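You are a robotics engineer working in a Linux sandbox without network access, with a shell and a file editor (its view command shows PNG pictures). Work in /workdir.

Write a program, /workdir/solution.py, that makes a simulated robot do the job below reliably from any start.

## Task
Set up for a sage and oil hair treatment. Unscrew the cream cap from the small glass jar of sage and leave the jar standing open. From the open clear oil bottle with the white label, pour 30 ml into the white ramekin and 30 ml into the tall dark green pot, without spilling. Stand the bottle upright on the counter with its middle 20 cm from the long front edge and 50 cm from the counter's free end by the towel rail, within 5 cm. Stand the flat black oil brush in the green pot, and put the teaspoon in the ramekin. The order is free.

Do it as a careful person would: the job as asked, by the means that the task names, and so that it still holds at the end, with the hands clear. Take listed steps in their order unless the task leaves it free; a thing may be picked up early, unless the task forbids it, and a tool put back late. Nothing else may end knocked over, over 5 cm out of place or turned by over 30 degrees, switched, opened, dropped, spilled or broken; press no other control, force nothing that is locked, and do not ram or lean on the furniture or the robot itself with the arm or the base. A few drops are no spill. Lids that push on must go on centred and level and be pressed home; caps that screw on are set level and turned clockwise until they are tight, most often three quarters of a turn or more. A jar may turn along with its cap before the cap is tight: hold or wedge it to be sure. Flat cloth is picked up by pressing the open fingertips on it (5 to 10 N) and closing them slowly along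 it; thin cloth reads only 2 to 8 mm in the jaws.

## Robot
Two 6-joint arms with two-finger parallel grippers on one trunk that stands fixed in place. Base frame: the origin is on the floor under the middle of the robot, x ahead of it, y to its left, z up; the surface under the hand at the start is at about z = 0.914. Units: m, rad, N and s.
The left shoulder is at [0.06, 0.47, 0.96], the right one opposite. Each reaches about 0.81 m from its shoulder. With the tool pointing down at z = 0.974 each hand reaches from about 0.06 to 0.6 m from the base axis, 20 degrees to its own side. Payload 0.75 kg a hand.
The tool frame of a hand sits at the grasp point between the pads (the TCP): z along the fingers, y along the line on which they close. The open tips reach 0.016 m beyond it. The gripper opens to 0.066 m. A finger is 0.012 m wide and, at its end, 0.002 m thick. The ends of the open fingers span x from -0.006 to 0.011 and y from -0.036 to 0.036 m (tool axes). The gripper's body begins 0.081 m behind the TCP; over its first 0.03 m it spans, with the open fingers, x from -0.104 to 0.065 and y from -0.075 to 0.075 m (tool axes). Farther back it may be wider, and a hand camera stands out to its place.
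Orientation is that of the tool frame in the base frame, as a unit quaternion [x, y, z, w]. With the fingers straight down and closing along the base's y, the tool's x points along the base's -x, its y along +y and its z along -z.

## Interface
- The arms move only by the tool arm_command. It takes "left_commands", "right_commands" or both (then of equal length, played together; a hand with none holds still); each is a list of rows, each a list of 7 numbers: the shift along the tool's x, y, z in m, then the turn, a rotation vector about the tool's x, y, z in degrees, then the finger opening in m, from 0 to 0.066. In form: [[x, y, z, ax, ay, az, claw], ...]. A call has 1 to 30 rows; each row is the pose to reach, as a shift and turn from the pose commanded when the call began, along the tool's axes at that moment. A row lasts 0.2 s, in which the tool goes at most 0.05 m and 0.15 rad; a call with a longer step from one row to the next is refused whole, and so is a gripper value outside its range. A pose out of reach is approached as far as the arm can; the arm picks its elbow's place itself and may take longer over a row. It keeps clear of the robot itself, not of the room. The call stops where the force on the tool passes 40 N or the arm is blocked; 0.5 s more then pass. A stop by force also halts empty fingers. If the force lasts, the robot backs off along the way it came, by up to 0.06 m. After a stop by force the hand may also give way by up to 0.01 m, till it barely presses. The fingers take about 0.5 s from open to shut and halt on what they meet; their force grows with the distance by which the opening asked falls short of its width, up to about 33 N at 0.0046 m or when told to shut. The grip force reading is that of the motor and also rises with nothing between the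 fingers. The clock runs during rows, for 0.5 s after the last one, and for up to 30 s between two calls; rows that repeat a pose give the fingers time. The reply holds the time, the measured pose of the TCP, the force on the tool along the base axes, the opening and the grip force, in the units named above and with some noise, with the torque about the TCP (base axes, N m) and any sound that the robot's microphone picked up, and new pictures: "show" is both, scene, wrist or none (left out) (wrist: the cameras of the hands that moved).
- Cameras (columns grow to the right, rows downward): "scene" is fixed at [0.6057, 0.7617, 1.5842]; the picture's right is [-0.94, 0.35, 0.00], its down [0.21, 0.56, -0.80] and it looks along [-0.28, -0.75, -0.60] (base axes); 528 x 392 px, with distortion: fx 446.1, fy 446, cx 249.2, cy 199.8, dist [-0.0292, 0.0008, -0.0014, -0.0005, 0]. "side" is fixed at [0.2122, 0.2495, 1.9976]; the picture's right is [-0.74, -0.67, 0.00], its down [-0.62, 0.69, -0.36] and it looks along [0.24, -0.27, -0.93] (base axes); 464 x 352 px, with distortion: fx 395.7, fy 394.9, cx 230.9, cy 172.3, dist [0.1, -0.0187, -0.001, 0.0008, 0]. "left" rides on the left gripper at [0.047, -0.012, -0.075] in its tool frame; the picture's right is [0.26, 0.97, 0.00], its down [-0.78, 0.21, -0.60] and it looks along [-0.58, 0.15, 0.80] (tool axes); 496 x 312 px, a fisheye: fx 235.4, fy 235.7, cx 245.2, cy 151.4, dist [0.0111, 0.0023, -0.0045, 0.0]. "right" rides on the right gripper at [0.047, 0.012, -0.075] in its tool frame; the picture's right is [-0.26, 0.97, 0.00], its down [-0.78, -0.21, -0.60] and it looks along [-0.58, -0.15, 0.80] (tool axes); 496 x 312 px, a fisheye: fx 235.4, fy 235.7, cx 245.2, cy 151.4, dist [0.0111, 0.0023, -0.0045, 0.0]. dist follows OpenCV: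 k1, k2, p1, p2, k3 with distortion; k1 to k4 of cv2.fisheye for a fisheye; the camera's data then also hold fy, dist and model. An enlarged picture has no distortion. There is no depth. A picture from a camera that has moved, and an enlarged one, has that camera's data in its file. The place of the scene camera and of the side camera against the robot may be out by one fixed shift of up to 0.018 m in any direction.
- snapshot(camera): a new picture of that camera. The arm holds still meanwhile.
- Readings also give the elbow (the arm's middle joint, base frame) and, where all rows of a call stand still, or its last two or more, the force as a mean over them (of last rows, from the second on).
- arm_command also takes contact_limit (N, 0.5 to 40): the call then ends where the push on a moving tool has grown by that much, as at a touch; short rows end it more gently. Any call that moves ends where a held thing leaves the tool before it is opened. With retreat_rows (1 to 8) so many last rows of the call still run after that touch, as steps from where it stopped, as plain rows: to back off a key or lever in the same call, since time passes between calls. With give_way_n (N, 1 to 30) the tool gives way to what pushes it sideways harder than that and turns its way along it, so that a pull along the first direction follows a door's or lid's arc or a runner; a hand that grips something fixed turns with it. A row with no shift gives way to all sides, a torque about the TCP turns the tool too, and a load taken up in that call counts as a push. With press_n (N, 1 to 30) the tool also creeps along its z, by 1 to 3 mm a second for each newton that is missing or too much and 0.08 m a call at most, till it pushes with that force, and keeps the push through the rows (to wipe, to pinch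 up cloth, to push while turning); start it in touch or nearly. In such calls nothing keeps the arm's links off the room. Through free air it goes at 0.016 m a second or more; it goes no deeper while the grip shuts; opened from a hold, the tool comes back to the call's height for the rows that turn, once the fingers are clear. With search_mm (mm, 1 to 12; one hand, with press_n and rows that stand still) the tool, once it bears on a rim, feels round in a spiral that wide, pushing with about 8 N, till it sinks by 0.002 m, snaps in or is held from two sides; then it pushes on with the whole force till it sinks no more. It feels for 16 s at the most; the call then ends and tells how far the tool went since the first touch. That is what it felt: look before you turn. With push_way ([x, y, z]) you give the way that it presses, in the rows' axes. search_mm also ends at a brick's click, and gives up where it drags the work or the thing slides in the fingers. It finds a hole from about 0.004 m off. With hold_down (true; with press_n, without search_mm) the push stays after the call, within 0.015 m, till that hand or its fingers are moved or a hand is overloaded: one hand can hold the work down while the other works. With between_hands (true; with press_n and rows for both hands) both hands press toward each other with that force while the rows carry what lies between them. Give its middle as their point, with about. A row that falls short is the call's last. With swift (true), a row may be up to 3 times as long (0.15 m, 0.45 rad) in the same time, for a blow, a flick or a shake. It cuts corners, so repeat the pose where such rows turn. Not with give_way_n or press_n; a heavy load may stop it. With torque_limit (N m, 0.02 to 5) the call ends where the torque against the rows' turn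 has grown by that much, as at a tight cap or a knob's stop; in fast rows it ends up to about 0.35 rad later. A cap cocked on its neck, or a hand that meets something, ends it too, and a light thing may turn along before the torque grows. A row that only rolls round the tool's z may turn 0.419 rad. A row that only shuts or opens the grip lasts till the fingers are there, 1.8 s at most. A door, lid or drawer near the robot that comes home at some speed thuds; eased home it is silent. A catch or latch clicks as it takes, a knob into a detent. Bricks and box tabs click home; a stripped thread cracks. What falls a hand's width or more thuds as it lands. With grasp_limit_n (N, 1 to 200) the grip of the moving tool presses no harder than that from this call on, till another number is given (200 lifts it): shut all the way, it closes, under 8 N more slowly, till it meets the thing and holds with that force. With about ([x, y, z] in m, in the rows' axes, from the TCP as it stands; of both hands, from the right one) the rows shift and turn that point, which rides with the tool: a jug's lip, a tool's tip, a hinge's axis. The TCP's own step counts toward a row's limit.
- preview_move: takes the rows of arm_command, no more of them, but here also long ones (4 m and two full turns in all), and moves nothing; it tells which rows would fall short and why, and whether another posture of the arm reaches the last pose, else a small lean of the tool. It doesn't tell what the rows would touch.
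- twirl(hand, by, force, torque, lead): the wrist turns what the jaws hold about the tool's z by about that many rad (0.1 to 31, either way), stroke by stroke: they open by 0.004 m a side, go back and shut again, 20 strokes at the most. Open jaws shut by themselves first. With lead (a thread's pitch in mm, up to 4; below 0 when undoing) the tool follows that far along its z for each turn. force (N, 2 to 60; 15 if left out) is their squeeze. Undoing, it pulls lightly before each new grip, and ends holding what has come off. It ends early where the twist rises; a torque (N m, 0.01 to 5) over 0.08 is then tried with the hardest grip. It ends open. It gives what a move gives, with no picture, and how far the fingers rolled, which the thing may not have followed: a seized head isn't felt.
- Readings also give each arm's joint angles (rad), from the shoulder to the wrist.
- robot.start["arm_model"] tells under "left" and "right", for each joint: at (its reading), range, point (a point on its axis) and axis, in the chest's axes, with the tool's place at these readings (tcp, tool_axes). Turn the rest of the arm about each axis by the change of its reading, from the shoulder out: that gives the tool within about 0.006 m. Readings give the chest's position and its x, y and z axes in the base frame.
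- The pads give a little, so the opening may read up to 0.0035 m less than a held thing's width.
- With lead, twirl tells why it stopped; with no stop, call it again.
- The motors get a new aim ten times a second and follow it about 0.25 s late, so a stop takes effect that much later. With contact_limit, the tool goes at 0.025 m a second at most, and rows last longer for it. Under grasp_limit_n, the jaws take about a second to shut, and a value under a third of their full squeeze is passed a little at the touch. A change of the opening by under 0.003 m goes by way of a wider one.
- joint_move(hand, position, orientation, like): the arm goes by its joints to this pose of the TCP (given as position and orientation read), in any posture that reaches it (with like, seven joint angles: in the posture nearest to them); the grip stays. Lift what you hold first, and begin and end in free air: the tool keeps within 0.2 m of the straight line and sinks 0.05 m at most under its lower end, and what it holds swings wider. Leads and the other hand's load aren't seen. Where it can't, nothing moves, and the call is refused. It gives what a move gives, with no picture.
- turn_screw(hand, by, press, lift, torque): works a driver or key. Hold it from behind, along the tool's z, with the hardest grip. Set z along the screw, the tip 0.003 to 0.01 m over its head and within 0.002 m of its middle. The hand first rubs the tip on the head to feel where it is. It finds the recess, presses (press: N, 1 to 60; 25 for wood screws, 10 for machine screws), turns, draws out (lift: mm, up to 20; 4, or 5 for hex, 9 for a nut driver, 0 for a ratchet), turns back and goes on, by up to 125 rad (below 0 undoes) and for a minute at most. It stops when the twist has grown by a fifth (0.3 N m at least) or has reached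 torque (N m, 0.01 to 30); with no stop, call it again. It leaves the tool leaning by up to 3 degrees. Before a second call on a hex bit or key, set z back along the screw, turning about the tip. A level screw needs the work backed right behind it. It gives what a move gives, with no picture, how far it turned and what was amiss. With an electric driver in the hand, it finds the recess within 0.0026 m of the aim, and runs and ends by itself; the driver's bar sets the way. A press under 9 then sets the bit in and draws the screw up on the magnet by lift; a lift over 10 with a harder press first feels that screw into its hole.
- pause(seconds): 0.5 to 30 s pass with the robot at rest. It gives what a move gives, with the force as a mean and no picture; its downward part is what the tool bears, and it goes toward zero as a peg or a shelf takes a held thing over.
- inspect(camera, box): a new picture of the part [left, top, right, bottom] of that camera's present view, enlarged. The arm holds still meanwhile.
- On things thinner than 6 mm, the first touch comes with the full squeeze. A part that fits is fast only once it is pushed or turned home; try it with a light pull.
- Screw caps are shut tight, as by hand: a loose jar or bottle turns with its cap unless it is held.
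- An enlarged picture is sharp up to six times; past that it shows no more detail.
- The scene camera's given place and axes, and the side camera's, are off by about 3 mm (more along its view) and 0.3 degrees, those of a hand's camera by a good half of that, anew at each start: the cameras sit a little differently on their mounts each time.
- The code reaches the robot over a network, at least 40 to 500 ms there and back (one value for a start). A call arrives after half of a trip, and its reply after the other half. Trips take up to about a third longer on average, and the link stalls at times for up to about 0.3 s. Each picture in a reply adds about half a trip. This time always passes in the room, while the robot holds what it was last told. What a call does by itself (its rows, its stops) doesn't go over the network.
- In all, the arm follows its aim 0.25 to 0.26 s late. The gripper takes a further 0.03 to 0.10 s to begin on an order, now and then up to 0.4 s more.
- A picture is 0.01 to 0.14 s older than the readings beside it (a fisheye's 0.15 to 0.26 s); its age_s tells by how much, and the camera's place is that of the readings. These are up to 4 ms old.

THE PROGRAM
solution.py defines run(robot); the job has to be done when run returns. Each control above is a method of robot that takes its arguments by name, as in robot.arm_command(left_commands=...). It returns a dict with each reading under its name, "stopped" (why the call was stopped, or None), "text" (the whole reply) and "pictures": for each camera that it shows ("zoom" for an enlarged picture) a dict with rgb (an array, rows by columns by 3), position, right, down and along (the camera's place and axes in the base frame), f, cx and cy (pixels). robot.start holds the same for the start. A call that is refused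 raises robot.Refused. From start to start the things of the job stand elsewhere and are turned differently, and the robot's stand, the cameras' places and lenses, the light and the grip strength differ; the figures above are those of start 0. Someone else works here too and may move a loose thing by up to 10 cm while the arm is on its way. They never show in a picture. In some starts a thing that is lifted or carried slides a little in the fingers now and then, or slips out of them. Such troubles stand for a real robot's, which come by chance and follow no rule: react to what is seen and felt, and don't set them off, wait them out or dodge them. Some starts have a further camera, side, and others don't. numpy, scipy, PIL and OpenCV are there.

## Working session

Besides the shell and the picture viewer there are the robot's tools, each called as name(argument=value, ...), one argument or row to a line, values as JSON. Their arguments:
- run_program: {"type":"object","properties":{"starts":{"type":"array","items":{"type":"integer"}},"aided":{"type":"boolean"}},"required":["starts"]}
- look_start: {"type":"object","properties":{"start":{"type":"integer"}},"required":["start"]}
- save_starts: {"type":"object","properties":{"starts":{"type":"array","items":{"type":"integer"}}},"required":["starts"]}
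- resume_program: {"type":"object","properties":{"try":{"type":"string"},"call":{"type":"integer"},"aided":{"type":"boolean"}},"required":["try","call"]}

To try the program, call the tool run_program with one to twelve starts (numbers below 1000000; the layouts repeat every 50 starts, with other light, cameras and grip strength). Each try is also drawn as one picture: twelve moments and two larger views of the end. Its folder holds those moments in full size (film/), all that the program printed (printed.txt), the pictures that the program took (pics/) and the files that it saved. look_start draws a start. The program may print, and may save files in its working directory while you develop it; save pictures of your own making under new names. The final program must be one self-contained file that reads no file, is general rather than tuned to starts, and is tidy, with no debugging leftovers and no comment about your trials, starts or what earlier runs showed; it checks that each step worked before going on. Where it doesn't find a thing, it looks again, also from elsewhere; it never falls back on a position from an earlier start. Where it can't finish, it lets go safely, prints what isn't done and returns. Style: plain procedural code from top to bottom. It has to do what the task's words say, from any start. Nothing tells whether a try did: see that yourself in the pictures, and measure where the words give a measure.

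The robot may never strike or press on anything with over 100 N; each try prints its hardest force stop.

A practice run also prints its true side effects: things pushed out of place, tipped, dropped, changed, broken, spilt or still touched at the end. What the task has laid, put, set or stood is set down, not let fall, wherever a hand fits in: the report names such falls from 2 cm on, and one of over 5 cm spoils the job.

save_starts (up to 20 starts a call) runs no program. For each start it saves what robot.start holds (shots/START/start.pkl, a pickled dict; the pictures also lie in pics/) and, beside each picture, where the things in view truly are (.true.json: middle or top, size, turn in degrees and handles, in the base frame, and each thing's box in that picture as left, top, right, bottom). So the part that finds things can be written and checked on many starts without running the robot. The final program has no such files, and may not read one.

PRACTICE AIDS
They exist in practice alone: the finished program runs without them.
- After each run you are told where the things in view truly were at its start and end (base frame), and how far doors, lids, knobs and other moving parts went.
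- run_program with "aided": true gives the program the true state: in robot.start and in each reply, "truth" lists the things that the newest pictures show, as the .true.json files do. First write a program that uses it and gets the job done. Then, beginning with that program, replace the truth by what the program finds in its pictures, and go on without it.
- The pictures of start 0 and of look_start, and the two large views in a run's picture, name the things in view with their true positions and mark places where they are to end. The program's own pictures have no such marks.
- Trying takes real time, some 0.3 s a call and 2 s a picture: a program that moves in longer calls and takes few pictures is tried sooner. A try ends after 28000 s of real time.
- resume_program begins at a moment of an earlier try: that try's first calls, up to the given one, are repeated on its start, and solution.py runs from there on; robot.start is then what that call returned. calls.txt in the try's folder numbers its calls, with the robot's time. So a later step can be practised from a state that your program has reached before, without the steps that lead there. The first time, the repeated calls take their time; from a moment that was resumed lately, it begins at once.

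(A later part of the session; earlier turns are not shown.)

```bash
cd /workdir && cat src/g_task.py
```

```text
# ---------------------------------------------------------------- picking up and putting down

OPENING = {"bottle": OPEN, "jar": OPEN, "open jar": OPEN, "cap": OPEN, "brush": 0.034, "spoon": 0.03}
BACK_OFF = shift(0, 0, np.array([-0.07, -0.035, 0.0]))
CIRCLE = np.arange(24) * np.pi / 12


def handle_grasps(places):
    """Tool poses, in a flat thing's frame, with the fingertips on the counter at these places along its handle."""
    x, yaw, lean = combos(places, [0, np.pi], rad(np.arange(-48, 49, 12)))
    poses = shift(x, 0, 0.006 * np.abs(np.sin(lean)) - 0.001) @ aim(yaw, np.pi / 2 + lean) @ shift(0, 0, -0.016)
    return poses, 40 * np.abs(x - places[0]) + 0.3 * yaw + 2.5 * lean ** 2


# For each thing: tool poses in its frame, and their costs.
GRASPS = {
    "bottle": (shift(0, 0, 0.05) @ aim(np.arange(36) * np.pi / 18, rad(22)) @ shift(0, 0, 0.006), 0),
    "jar": (shift(0, 0, 0.093) @ aim(*combos(CIRCLE, rad([80, 65, 50]))), 0),
    "open jar": (shift(0, 0, 0.078) @ aim(*combos(CIRCLE, rad([80, 65, 50]))), 0),
    "spoon": handle_grasps((-0.04, -0.054)),
    "brush": handle_grasps((-0.04, -0.065)),
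}


def reach(hand, plan, look, claw=None):
    """Goes to the start of the plan's cheapest option and looks, until what it sees leaves that option the best."""
    for looks in range(6):
        cost, q = plan()
        miss = np.nan_to_num(inv(tool_pose(hand)) @ tool_pose(hand, q[:, 0]) - np.eye(4), nan=1)
        here = (norm(miss[:, :3, 3], axis=1) < 0.018) & (norm(miss[:, :3, :3], axis=(1, 2)) < 0.2) & (looks > 0)
        best = (cost - 1.5 * here).argmin()
        if np.isinf(cost[best]):
            raise GiveUp(f"the {hand} hand has no room or reach")
        if here[best]:
            return best, q[best]
        travel(hand, q[best, 0], claw)
        look()
    raise GiveUp("the things keep moving")


def rate_grasps(hand, name, poses, grasps, way_in=BACK_OFF):
    """The cost of each grasp (last axis) of the thing at each of the poses, and the postures."""
    tools = poses[..., None, :, :] @ grasps
    cost, q = rate(hand, tools.reshape(-1, 1, 4, 4) @ way_in, OPENING[name], None, (name, "counter"))
    return cost.reshape(tools.shape[:-2]), q


def grasp(hand, name, grasps, extra=lambda: 0, way_in=BACK_OFF):
    """Shuts the fingers on the thing with the best of the grasps. Gives the thing's pose in the tool frame."""
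    def plan():
        cost, q = rate_grasps(hand, name, S.place[name], grasps, way_in)
        return cost + extra(), q

    best, _ = reach(hand, plan, lambda: look_at(name, hand), OPENING[name])
    target = S.place[name] @ grasps[best]
    glide(hand, target @ way_in[0], tolerance=0.005)
    glide(hand, target @ shift(0, 0, -0.015 if name in FLAT else -0.035))
    glide(hand, target, step=0.005, rounds=1 if name in FLAT else 4)
    short = (inv(tool_pose(hand)) @ target)[:3, 3] * [1, 0, 1]
    if not 0.5 * WIDTH[name] < fingers(hand, 0) < WIDTH[name] + 0.006:
        raise GiveUp(f"the fingers missed the {name}")
    return shift(short) @ inv(grasps[best])


def pick(hand, name, suits=lambda grips: 0):
    """Picks the thing up and lifts it a little. suits gives the cost of going on with each pose in the tool frame."""
    grasps, awkward = GRASPS[name]
    S.held[hand] = (name, grasp(hand, name, grasps, lambda: awkward + suits(inv(grasps))))
    S.origin.setdefault(name, S.place.pop(name))
    glide(hand, shift(0, 0, 0.03) @ tool_pose(hand), step=0.005, tolerance=0.005)
    look_in_hand(hand)


def pick_cost(hand, name, poses, suits=lambda grips: 0):
    grasps, awkward = GRASPS[name]
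    extra = awkward + suits(inv(grasps)) + np.zeros(len(grasps))
    usable = extra < 20
    return (rate_grasps(hand, name, poses, grasps[usable])[0] + extra[usable]).min(-1, initial=np.inf)


def rate_put(hand, load, targets, rise=0.03, touch=("counter",)):
    """The cost of lowering the load to each target from above and of drawing the open hand back."""
    tools = (targets @ inv(load[1]))[:, None]
    cost, q = rate_postures(hand, shift(0, 0, np.array([rise, rise / 2, 0])) @ tools, WIDTH[load[0]], load, touch)
    usable = np.isfinite(cost).any(0)
    cost[:, usable] += rate_postures(hand, tools[usable] @ BACK_OFF[::-1], OPENING[load[0]], None, touch)[0]
    return cheaper(cost / 2, q)


def lower(hand, options, rise=0.03, into=None):
    """Lowers the load onto the best of the targets that options() gives with their costs."""
    def plan():
        targets, extra = options()
        cost, q = rate_put(hand, S.held[hand], targets, rise, ("counter", into))
        return cost + extra, q

    def look():
        picture = look_in_hand(hand)
        if into is None:
            look_over()
        else:
            check_place(into, [picture])

    best, _ = reach(hand, plan, look)
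    target = options()[0][best] @ inv(S.held[hand][1])
    glide(hand, shift(0, 0, rise) @ target)
    glide(hand, shift(0, 0, 0.012) @ target, rounds=3)
    glide(hand, shift(0, 0, -0.002 * (into is None)) @ target, step=0.003, rounds=1)


def let_go(hand, claw):
    """Opens the fingers and draws them straight back, as far as the arm allows."""
    fingers(hand, claw)
    for distance in (0.07, 0.05, 0.03):
        pose = tool_pose(hand) @ shift(0, 0, -distance)
        if within_limits(nearest(postures(hand, pose), joints(hand)), rad(1)):
            glide(hand, pose, tolerance=0.01)
            return


def release(hand):
    name, grip = S.held.pop(hand)
    pose = tool_pose(hand) @ grip
    if name in ROUND:
        pose = shift(*pose[:2, 3], COUNTER) @ spin(2, np.arctan2(pose[1, 0], pose[0, 0]))
    S.place[name] = pose
    let_go(hand, OPENING[name])


def standing_on(spots):
    """Poses of a thing on each of the spots, turned every way."""
    return (shift(spots)[:, None] @ spin(2, CIRCLE)).reshape(-1, 4, 4)


def set_aside(hand, taker=None, suits=lambda grips: 0):
    """Sets the held thing down on a free spot close by; with a taker, so that this hand can pick it up well."""
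    name = S.held[hand][0]
    x, y = combos(S.edge + np.arange(0.06, 0.26, 0.03), S.end - np.arange(0.08, 0.9, 0.03))
    spots = np.stack([x, y, np.full(len(x), COUNTER)], -1)
    spots = spots[room_clearance(spots[:, None] + 0.005 * UP, np.zeros(1), ("counter",)) > 0.035]
    if "jar" in S.origin:
        spots = spots[norm(spots - S.origin["jar"][:3, 3], axis=1) > 0.08]
    cost = 3 * norm(spots - tool_pose(hand)[:3, 3], axis=1)
    for user in {hand, taker or hand}:
        cost += 30 * np.maximum(0, norm(spots - SHOULDER[user], axis=1) - (0.55 if name in FLAT else 0.66))
    best = np.argsort(cost)[:40]
    targets, cost = standing_on(spots[best]), np.repeat(cost[best] / 3, len(CIRCLE))
    over_edge = apply(targets, body_balls(name)[:, :3])[..., 0].min(1) < S.edge + 0.02
    usable = (rate_put(hand, S.held[hand], targets)[0] < 8) & ~over_edge
    if not usable.any():
        raise GiveUp(f"there is no room to set the {name} down")
    targets, cost = targets[usable], cost[usable]
    if taker:
        cost += pick_cost(taker, name, targets, suits)
    best = np.argsort(cost)[:100]
    lower(hand, lambda: (targets[best], cost[best]))
    release(hand)


def fetch(hand, name, suits=lambda grips: 0):
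    """Gets the thing into this hand in a way that suits, if need be by setting it down elsewhere first."""
    for _ in range(6):
        if S.held:
            holder = next(iter(S.held))
            if holder == hand and np.min(suits(S.held[hand][1][None])) < 9:
                return
            set_aside(holder, hand, suits)
            if holder != hand:
                park(holder)
            continue
        need(name)
        cost = {taker: pick_cost(taker, name, S.place[name]) for taker in HANDS}
        if pick_cost(hand, name, S.place[name], suits) < min(cost.values()) + np.min(suits(inv(GRASPS[name][0]))) + 4:
            pick(hand, name, suits)
        else:
            pick(min(HANDS, key=lambda taker: cost[taker] + (taker != hand)), name)
    raise GiveUp(f"the {name} cannot be taken as needed")


# ---------------------------------------------------------------- the oil

PORTION = 30.0


def window_cost(grips):
    """The hand's camera should see both the label's marks and, through the gap in the label, the oil."""
    angle = np.degrees(window_angle(grips))
    return S.label_known * np.interp(angle, [15, 32, 45, 55, 75, 92, 100, 106], [6, 3, 0.6, 0, 0, 1.5, 6, 11])


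def roll_for(tool, grip, tilt, side):
    """The roll of the wrist, to this side, that gives the bottle the tilt."""
    up, axis = tool[..., 2, :3], grip[:3, 2]
    along, across = up[..., :2] @ axis[:2], up[..., 1] * axis[0] - up[..., 0] * axis[1]
    swing = np.arccos(np.clip((np.cos(tilt) - up[..., 2] * axis[2]) / np.hypot(along, across), -1, 1))
    return np.arctan2(across, along) + side * swing


def pour_options(hand, name, grip, tilt):
    """Places beside the vessel from which a roll of the wrist alone brings the bottle's mouth over it."""
    turn, side, lift = combos(rad(np.arange(-70, 71, 10)), [-1, 1], [0.0, 0.015, 0.03])
    vessel = S.place[name][:3, 3]
    ahead = inv(grip)[:3, 2]
    tools = spin(2, heading(hand, vessel) + turn - np.arctan2(ahead[1], ahead[0])) @ inv(grip)
    roll = roll_for(tools, grip, tilt, side)
    tipped = tools @ spin(2, roll) @ grip
    lip = apply(tipped, [(0, 0, BOTTLE_TOP + 0.008)])[:, 0]
    tools = shift(vessel + np.outer(HEIGHT[name] + 0.036 + lift, UP) - lip) @ tools
    runs = tools[:, None] @ shift(0, 0, -0.06 * np.eye(8)[0]) @ spin(2, np.outer(roll, np.r_[0, np.linspace(0, 1.03, 7)]))
    cost, q = rate(hand, runs, WIDTH["bottle"], ("bottle", grip))
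    return cost + 100 * lift, q


def pouring_hand(name):
    grip = inv(GRASPS["bottle"][0][0])
    cost = {hand: pour_options(hand, name, grip, rad(90))[0].min() for hand in HANDS}
    return min(HANDS, key=lambda hand: cost[hand] + 3 * (hand != next(iter(S.held), "right")))


def bottle_tilt(hand):
    return np.arccos((tool_pose(hand) @ S.held[hand][1])[2, 2])


def tip(hand, tilt, side, seconds):
    """Rolls the bottle to the tilt, lets the oil run and rolls it back. Gives the tilt that it had."""
    upright = joints(hand)[5]
    for short, speed in ((rad(9), 35), (0, 9)):
        tool = tool_pose(hand) @ spin(2, upright - joints(hand)[5])
        roll_to(hand, upright + roll_for(tool, S.held[hand][1], tilt - short, side), speed)
    call("pause", seconds=seconds)
    reached = bottle_tilt(hand)
    roll_to(hand, upright, 40)
    return reached


def pour(name):
    """Pours the portion in a few goes, reading the level in the bottle after each."""
    need(name)
    hand = pouring_hand(name)
    fetch(hand, "bottle", window_cost)
    if S.level is None:
        S.level = oil_level(look_in_hand(hand), tool_pose(hand) @ S.held[hand][1], 0.066, 0.092)
    if S.level is None:
        raise GiveUp("the oil's level does not show")

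    def look():
        check_place(name, [look_in_hand(hand)])

    def tilt_for(amount):
        return tilt_that_keeps((S.level - BOTTLE_FLOOR) * ML_PER_METRE - amount)

    offset, reserve = 0.0, 11.0
    for _ in range(6):
        missing = PORTION - S.poured[name]
        if missing < 2.5:
            return
        _, q = reach(hand, lambda: pour_options(hand, name, S.held[hand][1], tilt_for(missing)), look)
        glide(hand, tool_pose(hand, q[1]), tolerance=0.002)
        amount = max(missing - reserve, missing / 3)
        reached = tip(hand, tilt_for(amount) + offset, np.sign(q[-1, 5] - q[0, 5]), 3)
        picture = look_in_hand(hand)
        level = oil_level(picture, tool_pose(hand) @ S.held[hand][1], S.level - (amount + 14) / ML_PER_METRE, S.level + 0.002)
        gone = amount if level is None else (S.level - level) * ML_PER_METRE
        offset = reached - tilt_for(gone) if gone > 2 else offset + rad(1)
        reserve = 0.0 if gone > 2 else reserve
        S.poured[name] += gone
        S.level -= gone / ML_PER_METRE
    raise GiveUp("the oil does not run as it should")


def bottle_goal():
    return np.array([S.edge + 0.2, S.end - 0.5, COUNTER])


def near_goal(goal, turns):
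    """Poses of a thing at and round its goal, turned by these angles, and their costs."""
    x, y, turn = combos(np.arange(-2, 3) * 0.0125, np.arange(-2, 3) * 0.0125, turns)
    off = np.hypot(x, y)
    return (shift(x, y, 0) @ goal @ spin(2, turn))[off < 0.03], (off[off < 0.03] / 0.012) ** 2


def stand_bottle():
    targets, cost = near_goal(shift(bottle_goal()), CIRCLE)
    for _ in range(3):
        if "bottle" in S.place and norm(S.place["bottle"][:3, 3] - bottle_goal()) < 0.037:
            return
        hand = next(iter(S.held), "right")
        if hand == "left" and (rate_put(hand, S.held[hand], targets)[0] + cost).min() > 5:
            hand = "right"
        fetch(hand, "bottle")
        lower(hand, lambda: (targets, cost))
        release(hand)
        park(hand)
        check_place("bottle")
    raise GiveUp("the bottle does not stay at its place")


# ---------------------------------------------------------------- the spoon and the brush

def spoon_targets():
    """The bowl on the ramekin's floor near the far wall and the handle just over the rim, with each pose's cost."""
    yaw, roll = combos(np.arange(18) * np.pi / 9, rad([0, -20, 20, -38, 38, -55, 55]))
    bowl = shift(S.place["ramekin"][:3, 3]) @ spin(2, yaw) @ shift(0.008, 0, 0.024)
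    return bowl @ spin(1, rad(30)) @ spin(0, roll) @ shift(-0.046, 0, -0.009), 2.5 * roll ** 2


def brush_targets():
    """The bristles on the pot's floor and the handle leaning toward the rim, with each pose's cost."""
    yaw, lean = combos(np.arange(24) * np.pi / 12, [1, -1])
    foot = shift(S.place["pot"][:3, 3]) @ spin(2, yaw) @ shift(0.007 * lean, 0, 0.012)
    return foot @ spin(1, np.pi / 2 - lean * rad(11)) @ shift(-0.1, 0, -0.004), 0.3 * (lean < 0)


def put_costs(hand, name, targets, rise=0.03, into=None):
    """The function that gives, for poses of the thing in the tool frame, the cost of putting it on the best target."""
    poses, extra = targets
    touch = ("counter", into, name)
    return lambda grips: np.array([(rate_put(hand, (name, grip), poses, rise, touch)[0] + extra).min() for grip in grips])


def stow(name, vessel, targets, rise):
    """Puts the spoon in the ramekin or the brush in the pot."""
    need(name, vessel)
    suits = {hand: put_costs(hand, name, targets(), rise, vessel) for hand in HANDS}
    hand = min(HANDS, key=lambda hand: min(pick_cost(hand, name, S.place[name], suits[hand]),
                                           5 + suits[hand](inv(GRASPS[name][0])).min()))
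    fetch(hand, name, suits[hand])
    lower(hand, targets, rise, vessel)
    release(hand)
    S.stowed.add(name)
    park(hand)
    close_ups(name)


# ---------------------------------------------------------------- the jar

JAR_HOLDS = shift(0, 0, 0.04) @ aim(np.arange(72) * np.pi / 36, 0) @ shift(0, 0, 0.004)
CAP_GRASPS = shift(0, 0, 0.101) @ aim(CIRCLE, np.pi / 2)
CAP_WAY_IN = shift(0, 0, np.array([-0.04, 0.0]))


def rate_workplace(poses):
    """The cost of holding the jar level from beyond the counter's edge with the left hand, and of turning its cap."""
    return (rate_grasps("left", "jar", poses, JAR_HOLDS)[0].min(-1)
            + rate_grasps("right", "jar", poses, CAP_GRASPS, CAP_WAY_IN)[0].min(-1))


def unscrew():
    """The right hand turns the cap stroke by stroke and tries to lift it, until it comes and the jar stays."""
    def lift():
        return tool_pose("right")[2, 3] - tool_pose("left")[2, 3]

    seat, hold = (S.place["jar"] @ CAP_GRASPS[0])[:3, 3], tool_pose("left")
    for _ in range(4):
        fingers("right", OPEN)
        roll_to("right", HIGHEST[5] - rad(7), 40)
        back = -tool_pose("right")[:2, 0]
        glide("right", shift(seat) @ aim(np.arctan2(back[1], back[0]), np.pi / 2), step=0.004, rounds=3)
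        if fingers("right", 0) < WIDTH["cap"] - 0.008:
            raise GiveUp("the fingers missed the cap")
        roll_to("right", LOWEST[5] + rad(7), 30)
        before = lift()
        glide("right", shift(0, 0, 0.025) @ tool_pose("right"), step=0.002, rounds=0)
        if lift() - before > 0.016 and S.reply["right_finger_gap"] > WIDTH["cap"] - 0.008:
            glide("left", hold, step=0.003, tolerance=0.003, rounds=1)
            return
    raise GiveUp("the cap does not come off")


def open_jar():
    """The right hand stands the jar at the front edge, the left holds it there and the right unscrews the cap."""
    def options():
        x, y = combos(S.edge + np.array([0.036, 0.046]), np.arange(-0.26, 0.12, 0.02))
        spots = np.stack([x, y, np.full(len(x), COUNTER)], -1)
        return standing_on(spots), np.repeat(rate_workplace(shift(spots)) - 60 * (x - x[0]), len(CIRCLE))

    if S.opened:
        return
    need("jar")
    if not S.loosened and rate_workplace(S.place["jar"]) > 8:
        pick("right", "jar")
        lower("right", options)
        release("right")
    grasp("left", "jar", JAR_HOLDS)
    grasp("right", "jar", CAP_GRASPS, way_in=CAP_WAY_IN)
    S.loosened = True
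    unscrew()
    S.opened = True
    S.held["right"] = ("cap", inv(CAP_GRASPS[0]) @ shift(0, 0, JAR_TOP - CAP_HEIGHT))
    S.place["open jar"] = S.place.pop("jar")
    glide("right", shift(0, 0, 0.015) @ tool_pose("right"), step=0.004, rounds=0)
    look_in_hand("right")
    hand_picture("left")
    let_go("left", OPEN)
    park("left")
    set_aside("right")
    park("right")
    check_place("cap")
    check_place("open jar")


def return_jar():
    """Stands the open jar where it stood, turned as it was."""
    if "jar" not in S.origin:
        return
    if not S.opened:
        raise GiveUp("its cap may be loose")
    targets = near_goal(S.origin["jar"], rad([0, -10, 10]))
    for _ in range(3):
        need("open jar")
        if norm(S.place["open jar"][:3, 3] - S.origin["jar"][:3, 3]) < 0.035:
            return
        pick("right", "open jar", put_costs("right", "open jar", targets))
        lower("right", lambda: targets)
        release("right")
        park("right")
        check_place("open jar")
    raise GiveUp("the jar does not stay at its place")


# ---------------------------------------------------------------- the job

def need(*names):
    for name in names:
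        if name not in S.place:
            search(name)


def recover():
    """Sets down what the hands hold, draws them back and looks at the counter."""
    for hand in HANDS[::-1]:
        try:
            if hand in S.held:
                set_aside(hand)
            elif tool_pose(hand)[2, 3] < COUNTER + 0.12:
                let_go(hand, min(OPEN, S.reply[hand + "_finger_gap"] + 0.025))
            park(hand)
        except GiveUp as reason:
            print(f"The {hand} hand cannot be drawn back: {reason}.")
    look_over()


def attempt(text, step, *arguments):
    """Tries a step a few times. Tells whether it worked."""
    for _ in range(3):
        try:
            step(*arguments)
            return True
        except (GiveUp, S.robot.Refused) as reason:
            print(f"While trying to {text}: {reason}.")
            recover()
    print(f"Not done: {text}.")
    return False


def run(robot):
    vars(S).update(robot=robot, reply=robot.start, command={}, pull={}, claw={hand: OPEN for hand in HANDS},
                   error={hand: np.zeros(9) for hand in HANDS}, sightings={hand: [] for hand in HANDS},
                   map_placed=False, place={}, held={}, lost={}, origin={}, stowed=set(), loosened=False, opened=False, label_known=False, level=None,
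                   poured={"ramekin": 0.0, "pot": 0.0})
    for hand in HANDS:
        restart_command(hand)
        S.pull[hand] *= 0
    survey()
    vessels = sorted(S.poured, key=lambda name: S.place[name][1, 3] if name in S.place else 1)
    for name in vessels:
        attempt(f"pour 30 ml into the {name}", pour, name)
    attempt("stand the bottle at its place", stand_bottle)
    attempt("put the teaspoon in the ramekin", stow, "spoon", "ramekin", spoon_targets, 0.05)
    attempt("unscrew the jar's cap", open_jar)
    attempt("put the jar back", return_jar)
    attempt("stand the brush in the pot", stow, "brush", "pot", brush_targets, 0.105)
    recover()
```

```bash
cd /workdir; ls runs; ls runs/010*; du -sh runs shots
```

```text
004_start3
006_start0
006_start3
007_start13
007_start3
007_start7
008_start0
008_start3
009_start0
009_start3
010_start1
010_start2
010_start4
010_start5
runs/010_start1:
calls.txt
film.png
printed.txt
solution.py
trace.txt

runs/010_start2:
calls.txt
film.png
printed.txt
solution.py
trace.txt

runs/010_start4:
calls.txt
film.png
printed.txt
solution.py
trace.txt

runs/010_start5:
calls.txt
film.png
printed.txt
solution.py
trace.txt
227M	runs
207M	shots
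```

```bash
cd /workdir && cat dev/plan.py dev/pl.sh dev/fake.py dev/mont.py; ls /tmp/*.py
```

```text
# kinematic dry run of the task layer with perfect perception: python3 dev/plan.py first last [verbose]
exec(open('/workdir/dev/lib.py').read())
import time,io,contextlib,traceback
class Fake:
    class Refused(Exception): pass
    def __init__(s):
        s.start=pickle.load(open('/workdir/shots/0/start.pkl','rb'))
        s.r={k:v for k,v in s.start.items() if k not in('pictures','arm_model')}; s.r['text']=''; s.calls=0; s.width=.04
        s.q={h:np.array(s.r[h+'_joint angles'])[[0,1,3,4,5,6]]*JOINT_SIGN[h] for h in HANDS}
    def arm_command(s,**kw):
        s.calls+=1
        for h in HANDS:
            rows=kw.get(h+'_commands')
            if not rows: continue
            assert len(rows)<=30
            T0=links(SHOULDER[h],s.q[h])[2]; P=T0
            for row in rows:
                T=T0@twist(np.r_[row[:3],np.radians(row[3:6])]); d=untwist(inv(P)@T); P=T
                assert norm(d[:3])<=.05 and norm(d[3:])<=.15,d
                s.q[h]=nearest(solve_links(SHOULDER[h],T),s.q[h]); assert not np.isnan(s.q[h]).any()
            s.r=dict(s.r); q=s.q[h]*JOINT_SIGN[h]; s.r[h+'_joint angles']=[q[0],q[1],0,*q[2:]]; s.r[h+'_position']=T[:3,3]; s.r[h+'_orientation']=Rotation.from_matrix(T[:3,:3]).as_quat()
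            s.r[h+'_finger_gap']=rows[-1][6] or s.width; s.r['clock']+=.2*len(rows)+.5
        return s.r
    def pause(s,seconds): s.r['clock']+=seconds; return s.r
    def twirl(s,**kw): s.r['clock']+=20; return s.r
DEAD_BAND=DEAD_BAND*1e-9
def sag(q): return np.zeros(6)
def survey():
    S.edge,S.end=L['edge'],L['end']
    for k,(x,y,yaw) in L['place'].items(): S.place[k]=shift(x,y,COUNTER)@spin(2,yaw*(k!='bottle'))
def look_at(name,hand):
    S.robot.width=WIDTH[name]-.002
    if name=='bottle' and not S.label_known: S.label_known=True; S.place[name]=S.place[name]@spin(2,YAW)
def look_in_hand(hand): pass
def look_over(): pass
def hand_picture(hand): pass
def close_ups(name): return []
def track(name,p): return True
def oil_level(p,pose,low,high): return .0785 if S.level is None else None
def check_place(n,p=()): pass
_reach=reach
def reach(hand,plan,look,claw=None):
    n=[0]
    def lk(): n[0]+=1; look()
    b,q=_reach(hand,plan,lk,claw); who=sys._getframe(1).f_code.co_name
    if who=='lower': who=sys._getframe(2).f_code.co_name
    if who=='grasp': who='g_'+sys._getframe(1).f_locals['name']
    if n[0]: EV.append(f"{hand[0].upper()}{who[:9]}:{plan()[0][b]:.1f}"+'*'*(n[0]-1)); 
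    if VERB: print(hand,who,np.degrees(q[[0,-1]]).round())
    return b,q
VERB=len(sys.argv)>3
for n in range(int(sys.argv[1]),int(sys.argv[2])+1):
    L=layouts()[n%50]; YAW=np.random.default_rng(n).uniform(0,6.28) if n>=50 else L['place']['bottle'][2]; EV=[]; t0=time.time(); out=io.StringIO(); vars(S).clear(); R=Fake()
    try:
        with contextlib.redirect_stdout(sys.stdout if VERB else out): run(R)
    except Exception: EV.append(traceback.format_exc()[-500:])
    print(n,f"{R.r['clock']:.0f}s {time.time()-t0:.0f}c",' '.join(EV),' '.join(dict.fromkeys(out.getvalue().split('\n')))[:300],flush=True)
export OMP_NUM_THREADS=1 OPENBLAS_NUM_THREADS=1; cd /workdir
o=${1:-0}
(timeout 570 python3 dev/plan.py $o $((o+24)) > v/o1.txt 2>&1) & timeout 570 python3 dev/plan.py $((o+25)) $((o+49)) > v/o2.txt 2>&1; wait; cat v/o1.txt v/o2.txt > v/plan.txt
python3 - <<'E'
import re,collections,numpy as np
D=collections.defaultdict(list); T=[]
for l in open('/workdir/v/plan.txt'):
    m=re.match(r'(\d+) (\d+)s (\d+)c',l)
    if not m: print(l[:200].rstrip()); continue
    T.append([int(m[2]),int(m[3])])
    for k,c in re.findall(r' ([RL]\w+):(-?[\d.]+)',l): D[k].append((float(c),int(m[1])))
    if 'While' in l or 'Trace' in l: print(m[1],re.sub(r'While trying to |Not done[^.]*\.','',l[l.find('While') if 'While' in l else 0:])[:200].rstrip())
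print(np.percentile(T,[0,50,100],axis=0).T)
for k in sorted(D): v=sorted(D[k]); print(k.ljust(11),len(v),v[len(v)//2][0],v[-4:])
E
# kinematic stand-in for the robot: catches crashes in the logic
import sys,pickle,json,numpy as np,importlib.util
spec=importlib.util.spec_from_file_location('sol','/workdir/solution.py'); M=importlib.util.module_from_spec(spec); spec.loader.exec_module(M)
class Fake:
    class Refused(Exception): pass
    def __init__(s,n):
        s.start=pickle.load(open(f'/workdir/shots/{n}/start.pkl','rb')); s.start['truth']=json.load(open(f'/workdir/shots/{n}/pics/000_scene.true.json'))['things']
        s.r={k:v for k,v in s.start.items() if k not in('pictures','arm_model')}; s.r['text']=''
        s.q={h:np.array(s.r[h+'_joint angles'])[[0,1,3,4,5,6]]*M.JOINT_SIGN[h] for h in M.HANDS}
    def arm_command(s,**kw):
        for h in M.HANDS:
            rows=kw.get(h+'_commands')
            if not rows: continue
            assert len(rows)<=30
            T0=M.links(M.SHOULDER[h],s.q[h])[2]; P=T0
            for row in rows:
                T=T0@M.twist(np.r_[row[:3],np.radians(row[3:6])]); d=M.untwist(M.inv(P)@T); P=T
                assert M.norm(d[:3])<=.05 and M.norm(d[3:])<=.15,d
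                s.q[h]=M.nearest(M.solve_links(M.SHOULDER[h],T),s.q[h]); assert not np.isnan(s.q[h]).any()
            s.r=dict(s.r); q=s.q[h]*M.JOINT_SIGN[h]; s.r[h+'_joint angles']=[q[0],q[1],0,*q[2:]]; s.r[h+'_position']=T[:3,3]; s.r[h+'_orientation']=M.Rotation.from_matrix(T[:3,:3]).as_quat()
            s.r[h+'_finger_gap']=rows[-1][6] or .045; s.r['clock']+=.2*len(rows)+.5
        return s.r
    def pause(s,seconds): return s.r
    def twirl(s,**kw): return s.r
    def snapshot(s,camera): return dict(text='',pictures={camera:s.start['pictures'][camera]})
    def inspect(s,camera,box): return dict(text='',pictures={'zoom':s.start['pictures'][camera]})
if __name__=='__main__':
    import os; os.chdir('/workdir/v')
    def reg(p,search=False): return .9,500
    M._reg=reg
    hp=M.hand_picture
    def hand_picture(h):
        p=dict(M.S.robot.start['pictures'][h],camera=h); p['pose']=M.tool_pose(h); M.S.sightings[h].append((M.joints(h),M.tool_pose(h),1.)); return p
    M.hand_picture=hand_picture
    M.run(Fake(int(sys.argv[1]))); print(open('trace.txt').read()[:int(sys.argv[2]) if len(sys.argv)>2 else 3000])
import pickle,sys,numpy as np,cv2
def mont(ims,cols):
    h=max(i.shape[0] for i in ims); w=max(i.shape[1] for i in ims)
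    rows=(len(ims)+cols-1)//cols
    o=np.zeros((rows*h,cols*w,3),np.uint8)
    for k,i in enumerate(ims):
        r,c=divmod(k,cols); o[r*h:r*h+i.shape[0],c*w:c*w+i.shape[1]]=i
    return o
if __name__=='__main__':
    cam=sys.argv[1]; ss=[int(a) for a in sys.argv[3:]]
    ims=[]
    for s in ss:
        st=pickle.load(open(f'shots/{s}/start.pkl','rb'))
        im=st['pictures'][cam]['rgb'][:,:,::-1].copy()
        cv2.putText(im,str(s),(5,20),0,0.7,(255,0,255),2)
        ims.append(im)
    cv2.imwrite(sys.argv[2],mont(ims,3))
/tmp/c.py
/tmp/j.py
/tmp/lv.py
/tmp/lv2.py
/tmp/plan2.py
/tmp/pol.py
/tmp/rep.py
/tmp/sp.py
/tmp/st.py
/tmp/vol.py
```

```bash
cd /workdir && grep -vE '  reg |   fit ' runs/010_start4/trace.txt | cut -c1-230 | head -150
```

```text
[36 p19 t84] survey 0.282 0.378 [ 0.032 -0.002] ['pot true[6, 1, 0] yaw-85 tilt0/0', 'ramekin true[5, -1, 0] yaw-87 tilt0/0', 'jar true[4, -1, 0] yaw143 tilt0/0', 'bottle true[3, 0, 0] yaw-130 tilt0/0', 'brush true[6, 1, 0] yaw-1 
[36 p19 t84] ===== pour 30 ml into the ramekin
[39 p20 t96] look_at bottle right d[-1.7, 1.9, 0.0] r[0.0, 0.0, 125.0] true[2, 1, 0] yaw-5 tilt0/0
[39 p20 t96] reach right [[9, 36, 75, 64, 97, -117], [16, 36, 81, 67, 89, -120]]
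[43 p20 t104]  glide right True [-0.2 -0.3  0.6]
[44 p20 t105] fingers right 0 0.0428 z 0.0479 F [-3.7 -2.3  4.3]
[47 p21 t108] in_hand right bottle d[-2.5, -0.2, 4.9] r[0.3, 1.0, 0.7] gap 0.0428 true[2, 1, 2] yaw-4 tilt1/0
[49 p22 t112] in_hand right bottle d[-0.7, 0.5, -1.6] r[-0.1, -0.1, 3.7] gap 0.0425 true[2, 1, 4] yaw-4 tilt0/1
[51 p24 t112] check_place ramekin d[0.2, 1.0, 0.0] r[0.0, 0.0, 0.0] true[5, 1, 0] yaw-87 tilt0/0
[51 p24 t112] reach right [[35, 31, 76, 71, 83, -107], [41, 34, 76, 73, 76, -9]]
[54 p25 t118] in_hand right bottle d[-0.5, 0.1, -0.2] r[0.0, -0.1, 0.1] gap 0.0425 true[2, 1, 4] yaw-4 tilt0/0
[54 p25 t118] LEVEL 0.0778 0.02 0.09 window 75.4
[58 p25 t132] TIP right 81.50 81.86 1 {'ramekin': 0.0, 'pot': 0.0}
[59 p26 t132] in_hand right bottle d[0.0, 0.0, 0.0] r[-0.0, -0.0, 0.0] gap 0.0425 true[2, 1, 3] yaw-4 tilt1/1
[59 p26 t132] LEVEL 0.0766 0.02 0.09 window 75.4
[63 p26 t148] TIP right 82.20 82.16 3 {'ramekin': 0.0, 'pot': 0.0}
[64 p27 t148] in_hand right bottle d[0.0, 0.0, 0.0] r[-0.0, -0.0, 0.0] gap 0.0425 true[2, 2, 3] yaw-4 tilt1/1
[64 p27 t148] LEVEL 0.0752 0.02 0.09 window 75.4
[68 p27 t162] TIP right 82.90 82.87 1 {'ramekin': 0.0, 'pot': 0.0}
[69 p28 t162] in_hand right bottle d[-0.5, 0.2, 0.7] r[0.0, 0.4, 0.2] gap 0.0425 true[2, 2, 4] yaw-4 tilt2/1
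[69 p28 t162] LEVEL 0.019 0.02 0.09 window 75.2
[73 p28 t176] TIP right 82.90 82.72 1 {'ramekin': 0.0, 'pot': 0.0}
[74 p29 t176] in_hand right bottle d[0.2, -0.2, -0.5] r[0.0, 0.2, -0.1] gap 0.0425 true[2, 1, 3] yaw-3 tilt2/2
[74 p29 t176] LEVEL 0.0192 0.02 0.09 window 75.3
[78 p29 t192] TIP right 83.60 83.14 3 {'ramekin': 0.0, 'pot': 0.0}
[79 p30 t192] in_hand right bottle d[0.0, -0.0, 0.0] r[-0.0, 0.0, -0.0] gap 0.0425 true[2, 1, 3] yaw-3 tilt3/2
[79 p30 t192] LEVEL 0.0194 0.02 0.09 window 75.3
[83 p30 t206] TIP right 84.30 84.60 1 {'ramekin': 0.0, 'pot': 0.0}
[84 p31 t206] in_hand right bottle d[0.0, -0.0, 0.0] r[-0.0, 0.0, -0.0] gap 0.0425 true[2, 1, 3] yaw-4 tilt3/2
[84 p31 t206] LEVEL 0.0198 0.02 0.09 window 75.3
[88 p31 t220] TIP right 84.30 84.35 1 {'ramekin': 0.0, 'pot': 0.0}
[89 p32 t220] in_hand right bottle d[0.0, -0.0, 0.0] r[-0.0, 0.0, -0.0] gap 0.0425 true[2, 2, 4] yaw-4 tilt3/3
[89 p32 t220] LEVEL 0.0196 0.02 0.09 window 75.3
[93 p32 t241] TIP right 85.80 85.98 8 {'ramekin': 0.0, 'pot': 0.0}
[94 p33 t241] in_hand right bottle d[-0.6, 0.2, 0.2] r[0.0, 0.3, 0.3] gap 0.0425 true[2, 1, 3] yaw-3 tilt3/2
[94 p33 t241] LEVEL 0.0192 0.02 0.09 window 75
[98 p33 t255] TIP right 85.80 86.35 1 {'ramekin': 0.0, 'pot': 0.0}
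[99 p34 t255] in_hand right bottle d[0.0, -0.0, 0.0] r[0.0, 0.0, -0.0] gap 0.0425 true[2, 1, 4] yaw-3 tilt3/2
[99 p34 t255] LEVEL 0.0196 0.02 0.09 window 75
[103 p34 t271] TIP right 85.80 86.13 3 {'ramekin': 0.0, 'pot': 0.0}
[104 p35 t271] in_hand right bottle d[0.0, -0.0, 0.0] r[0.0, 0.0, -0.0] gap 0.0425 true[2, 1, 4] yaw-3 tilt4/3
[104 p35 t271] LEVEL 0.0198 0.02 0.09 window 75
[108 p35 t285] TIP right 86.50 86.86 1 {'ramekin': 0.0, 'pot': 0.0}
[109 p36 t285] in_hand right bottle d[0.0, -0.0, 0.0] r[0.0, 0.0, -0.0] gap 0.0425 true[3, 2, 3] yaw-4 tilt4/3
[109 p36 t285] LEVEL 0.02 0.02 0.09 window 75
[113 p36 t300] TIP right 89.00 89.49 1 {'ramekin': 0.0, 'pot': 0.0}
[114 p37 t300] in_hand right bottle d[0.0, -0.0, 0.0] r[0.0, 0.0, -0.0] gap 0.0424 true[2, 2, 4] yaw-4 tilt4/3
[114 p37 t300] LEVEL 0.0196 0.02 0.09 window 75
[114 p37 t300] ===== pour 30 ml into the pot
[114 p37 t300] ===== stand the bottle at its place
[117 p38 t304] in_hand right bottle d[0.0, -0.0, 0.0] r[0.0, 0.0, -0.0] gap 0.0424 true[3, 1, 4] yaw-4 tilt1/2
[119 p40 t304] look_over []
[119 p40 t304] reach right [[21, 35, 77, 74, 78, -111], [21, 38, 78, 74, 77, -115]]
[127 p40 t317]  glide right True [0.5 0.2 5.3]
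[128 p40 t318] fingers right 0.066 0.0657 z 0.044 F [-12.7  -5.9   2.5]
[132 p42 t326] check_place bottle d[-3.2, -2.6, 0.0] r[0.0, 0.0, -0.0] true[6, -2, 0] yaw-3 tilt0/0
[132 p42 t326] ===== put the teaspoon in the ramekin
[134 p43 t339] look_at spoon right d[1.7, 0.3, 0.0] r[0.0, 0.0, 0.3] true[2, 1, 0] yaw-0 tilt0/0
[134 p43 t339] reach right [[61, 23, 71, -11, 89, -81], [59, 25, 81, -12, 77, -80]]
[140 p43 t349]  glide right True [ 0.6 -0.1  2.9]
[141 p43 t350] fingers right 0 0.0075 z 0.0185 F [-2.5 -0.5  9.8]
[144 p44 t354] in_hand right spoon d[2.0, -0.9, -0.3] r[-0.2, -0.1, -0.9] gap 0.0075 true[0, 2, 0] yaw0 tilt0/0
[147 p45 t359] in_hand right spoon d[-1.1, 0.3, 1.0] r[0.0, -1.4, 0.0] gap 0.0075 true[2, 1, -1] yaw0 tilt35/36
[149 p47 t359] check_place ramekin d[-0.6, 0.9, 0.0] r[0.0, 0.0, 0.0] true[5, 1, 0] yaw-87 tilt0/0
[149 p47 t359] reach right [[58, 40, 47, -39, 66, -99], [58, 40, 55, -43, 59, -92]]
[156 p47 t370]  glide right True [-0.8 -0.8  0.2]
[157 p47 t372] fingers right 0.03 0.0304 z 0.0747 F [-0.3 -3.7 -0.7]
[161 p49 t382] ===== unscrew the jar's cap
[163 p50 t386] look_at jar right d[-1.0, -0.9, 0.0] r[0.0, 0.0, 0.0] true[3, -2, 0] yaw143 tilt0/0
[163 p50 t386] reach right [[28, -8, 97, 1, 82, -4], [28, -5, 107, 1, 69, -4]]
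[167 p50 t393]  glide right True [-0.7  0.1  0.9]
[168 p50 t395] fingers right 0 0.0437 z 0.0928 F [0.5 0.3 7.2]
[170 p51 t397] in_hand right jar d[-2.0, -1.3, 4.2] r[0.0, 0.0, 0.0] gap 0.0437 true[2, -3, 3] yaw143 tilt0/0
[172 p52 t402] in_hand right jar d[0.0, -0.0, -0.0] r[0.0, -0.0, -0.0] gap 0.0437 true[3, -2, 3] yaw142 tilt0/1
[174 p54 t402] look_over []
[174 p54 t402] reach right [[57, 20, 69, 1, 82, -5], [57, 20, 74, 1, 76, -5]]
[181 p54 t414]  glide right True [0.4 1.2 4.6]
[182 p54 t417] fingers right 0.066 0.0653 z 0.092 F [3.6 4.1 1.9]
[189 p57 t427] check_place jar d[2.9, 1.7, 0.0] r[0.0, 0.0, 0.0] true[5, 2, 0] yaw143 tilt0/0
[189 p57 t427] look_at jar left d[2.9, 1.7, 0.0] r[0.0, 0.0, 0.0] true[5, 2, 0] yaw143 tilt0/0
[189 p57 t427] reach left [[-89, 46, 79, 93, 86, -127], [-81, 48, 75, 97, 80, -125]]
[198 p57 t441]  glide left False [-11.6  -6.7   1.9]
[199 p57 t443] fingers left 0 0.0398 z 0.0425 F [-33.    6.7   9.6]
[201 p58 t446] look_at jar right d[-6.2, -8.1, 0.0] r[0.0, 0.0, 0.0] true[4, -1, 0] yaw142 tilt0/0
[201 p58 t446] reach right [[57, 28, 52, 0, 101, -35], [57, 26, 62, 0, 93, -35]]
[205 p58 t453]  glide right True [0.6 0.5 1. ]
[206 p58 t455] fingers right 0 0.0439 z 0.102 F [11.5 17.6  5.2]
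[207 p58 t456] fingers right 0.066 0.0657 z 0.102 F [12.2 19.3  6.1]
[209 p58 t468]  roll right [167.8 167.6] [[330, -66, 1018], [323, -62, 956]] 0.0657
[211 p58 t471] fingers right 0 0.0437 z 0.101 F [-5.4 -9.6  0. ]
[213 p58 t484]  roll right [-167.8 -167.5] [[331, -65, 1018], [323, -62, 956]] 0.0437
[214 p58 t488]  glide right True [-1.2  1.8 -0.9]
[215 p58 t489]  glide left True [ 0.  -0.2  0.3]
[216 p58 t490]  glide right True [ 0.   0.  -1.2]
[217 p59 t490] in_hand right cap d[0.0, 0.0, 0.0] r[0.0, 0.0, 0.0] gap 0.0437 true[7, 1, -1] yaw-0 tilt0/0
[219 p60 t493] fingers left 0.066 0.0659 z 0.042 F [-31.5  -2.2   9.8]
[224 p61 t507] in_hand right cap d[4.2, -0.7, 0.0] r[-0.0, -0.0, -0.0] gap 0.0437 true[2, 0, 0] yaw-1 tilt0/1
[228 p65 t507] look_over [('open jar', 'd[12.0, 18.1, 0.0] r[0.0, 0.0, 0.0]')]
[228 p65 t507] reach right [[45, 19, 84, 0, 78, -106], [45, 20, 87, 0, 73, -106]]
[236 p65 t521]  glide right True [1.3 0.5 3.3]
[237 p65 t523] fingers right 0.066 0.0657 z 0.0199 F [-3.6 -2.8 -1.6]
[242 p67 t533] check_place cap d[-3.4, -3.1, 0.0] r[0.0, 0.0, 0.0] true[4, 1, 0] yaw-0 tilt0/0
[244 p69 t533] check_place open jar d[0.4, -0.1, 0.0] r[0.0, 0.0, 0.0] true[5, -1, 0] yaw147 tilt0/0
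[244 p69 t533] ===== put the jar back
[248 p72 t541] check_place open jar d[0.9, 0.8, 0.0] r[0.0, 0.0, 0.0] true[5, 0, 0] yaw147 tilt0/0
[248 p72 t541] look_at open jar right d[0.9, 0.8, 0.0] r[0.0, 0.0, 0.0] true[5, 0, 0] yaw147 tilt0/0
[248 p72 t541] reach right [[58, 21, 62, 1, 88, -4], [58, 23, 71, 1, 76, -4]]
[258 p72 t558]  glide right True [ 0.1 -0.6  0.4]
[259 p72 t560] fingers right 0 0.0401 z 0.0777 F [10.5 17.3  1.5]
[261 p73 t563] in_hand right open jar d[-5.3, -2.4, 9.0] r[0.0, 0.0, -0.0] gap 0.0401 true[1, -4, 9] yaw146 tilt0/1
[264 p74 t568] in_hand right open jar d[0.5, 0.4, -1.7] r[0.0, -0.0, -0.0] gap 0.0401 true[0, -3, 8] yaw147 tilt0/1
[266 p76 t568] look_over []
[266 p76 t568] reach right [[28, -4, 104, 1, 70, -4], [28, -3, 109, 1, 65, -4]]
[272 p76 t578]  glide right False [1.3 0.7 9.1]
[273 p76 t580] fingers right 0.066 0.0658 z 0.0588 F [2.2 2.  7.3]
[277 p78 t585] check_place open jar d[2.0, -2.2, 0.0] r[0.0, 0.0, 0.0] true[3, -5, 0] yaw146 tilt0/0
[277 p78 t585] ===== stand the brush in the pot
[280 p79 t593] look_at brush left d[1.3, 0.1, 0.0] r[0.0, 0.0, -0.1] true[8, 1, 0] yaw-1 tilt0/0
[280 p79 t593] reach left [[-38, -9, 113, -1, 78, -40], [-38, -5, 122, -1, 64, -40]]
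[284 p79 t601]  glide left True [ 0.7 -0.2  3.7]
[285 p79 t602] REPLY arm_command stopped in row 1 (left hand): the force on the tool passed its limit at 40 N (the readings are from after the stop); the commanded pose is now the measured one
[285 p79 t602] fingers left 0 0.0244 z 0.0191 F [-4.   1.9 -2.1]
[285 p79 t602] PRINT While trying to stand the brush in the pot: the fingers missed the brush.
[286 p79 t604] fingers left 0.0494 0.0496 z 0.0191 F [-3.5  0.6 -0.9]
[290 p81 t611] look_over []
[292 p82 t618] look_at brush left d[-1.7, 1.2, 0.0] r[0.0, 0.0, -0.8] true[6, 2, 0] yaw-0 tilt0/0
[292 p82 t618] reach left [[-38, -10, 113, -1, 78, -39], [-38, -5, 123, -1, 64, -39]]
[297 p82 t626]  glide left True [0.4 0.7 3.8]
[298 p82 t628] REPLY arm_command stopped in row 1 (left hand): the force on the tool passed its limit at 40 N (the readings are from after the stop); the commanded pose is now the measured one
[298 p82 t628] fingers left 0 0.028 z 0.0195 F [-4.   1.3 -1.9]
[298 p82 t628] PRINT While trying to stand the brush in the pot: the fingers missed the brush.
[299 p82 t629] fingers left 0.053 0.0532 z 0.0194 F [-3.   1.4 -1.4]
[303 p84 t636] look_over []
[306 p85 t644] look_at brush left d[2.1, 0.7, 0.0] r[0.0, 0.0, -0.5] true[8, 1, 0] yaw0 tilt0/0
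[306 p85 t644] reach left [[-38, -10, 113, -1, 78, -38], [-38, -5, 122, -1, 64, -38]]
[314 p85 t656]  glide left True [-0.5 -1.1  3.9]
[315 p85 t657] REPLY arm_command stopped in row 1 (left hand): the force on the tool passed its limit at 40 N (the readings are from after the stop); the commanded pose is now the measured one
[315 p85 t657] fingers left 0 0.0255 z 0.019 F [-3.1  0.6 -1.5]
[315 p85 t657] PRINT While trying to stand the brush in the pot: the fingers missed the brush.
[316 p85 t658] fingers left 0.0505 0.0503 z 0.019 F [-3.9  4.4 -3. ]
[320 p87 t665] look_over []
[320 p87 t665] PRINT Not done: stand the brush in the pot.
[322 p89 t665] look_over []
real 1594 cpu 49 poured {'ramekin': 0.0, 'pot': 0.0}
```

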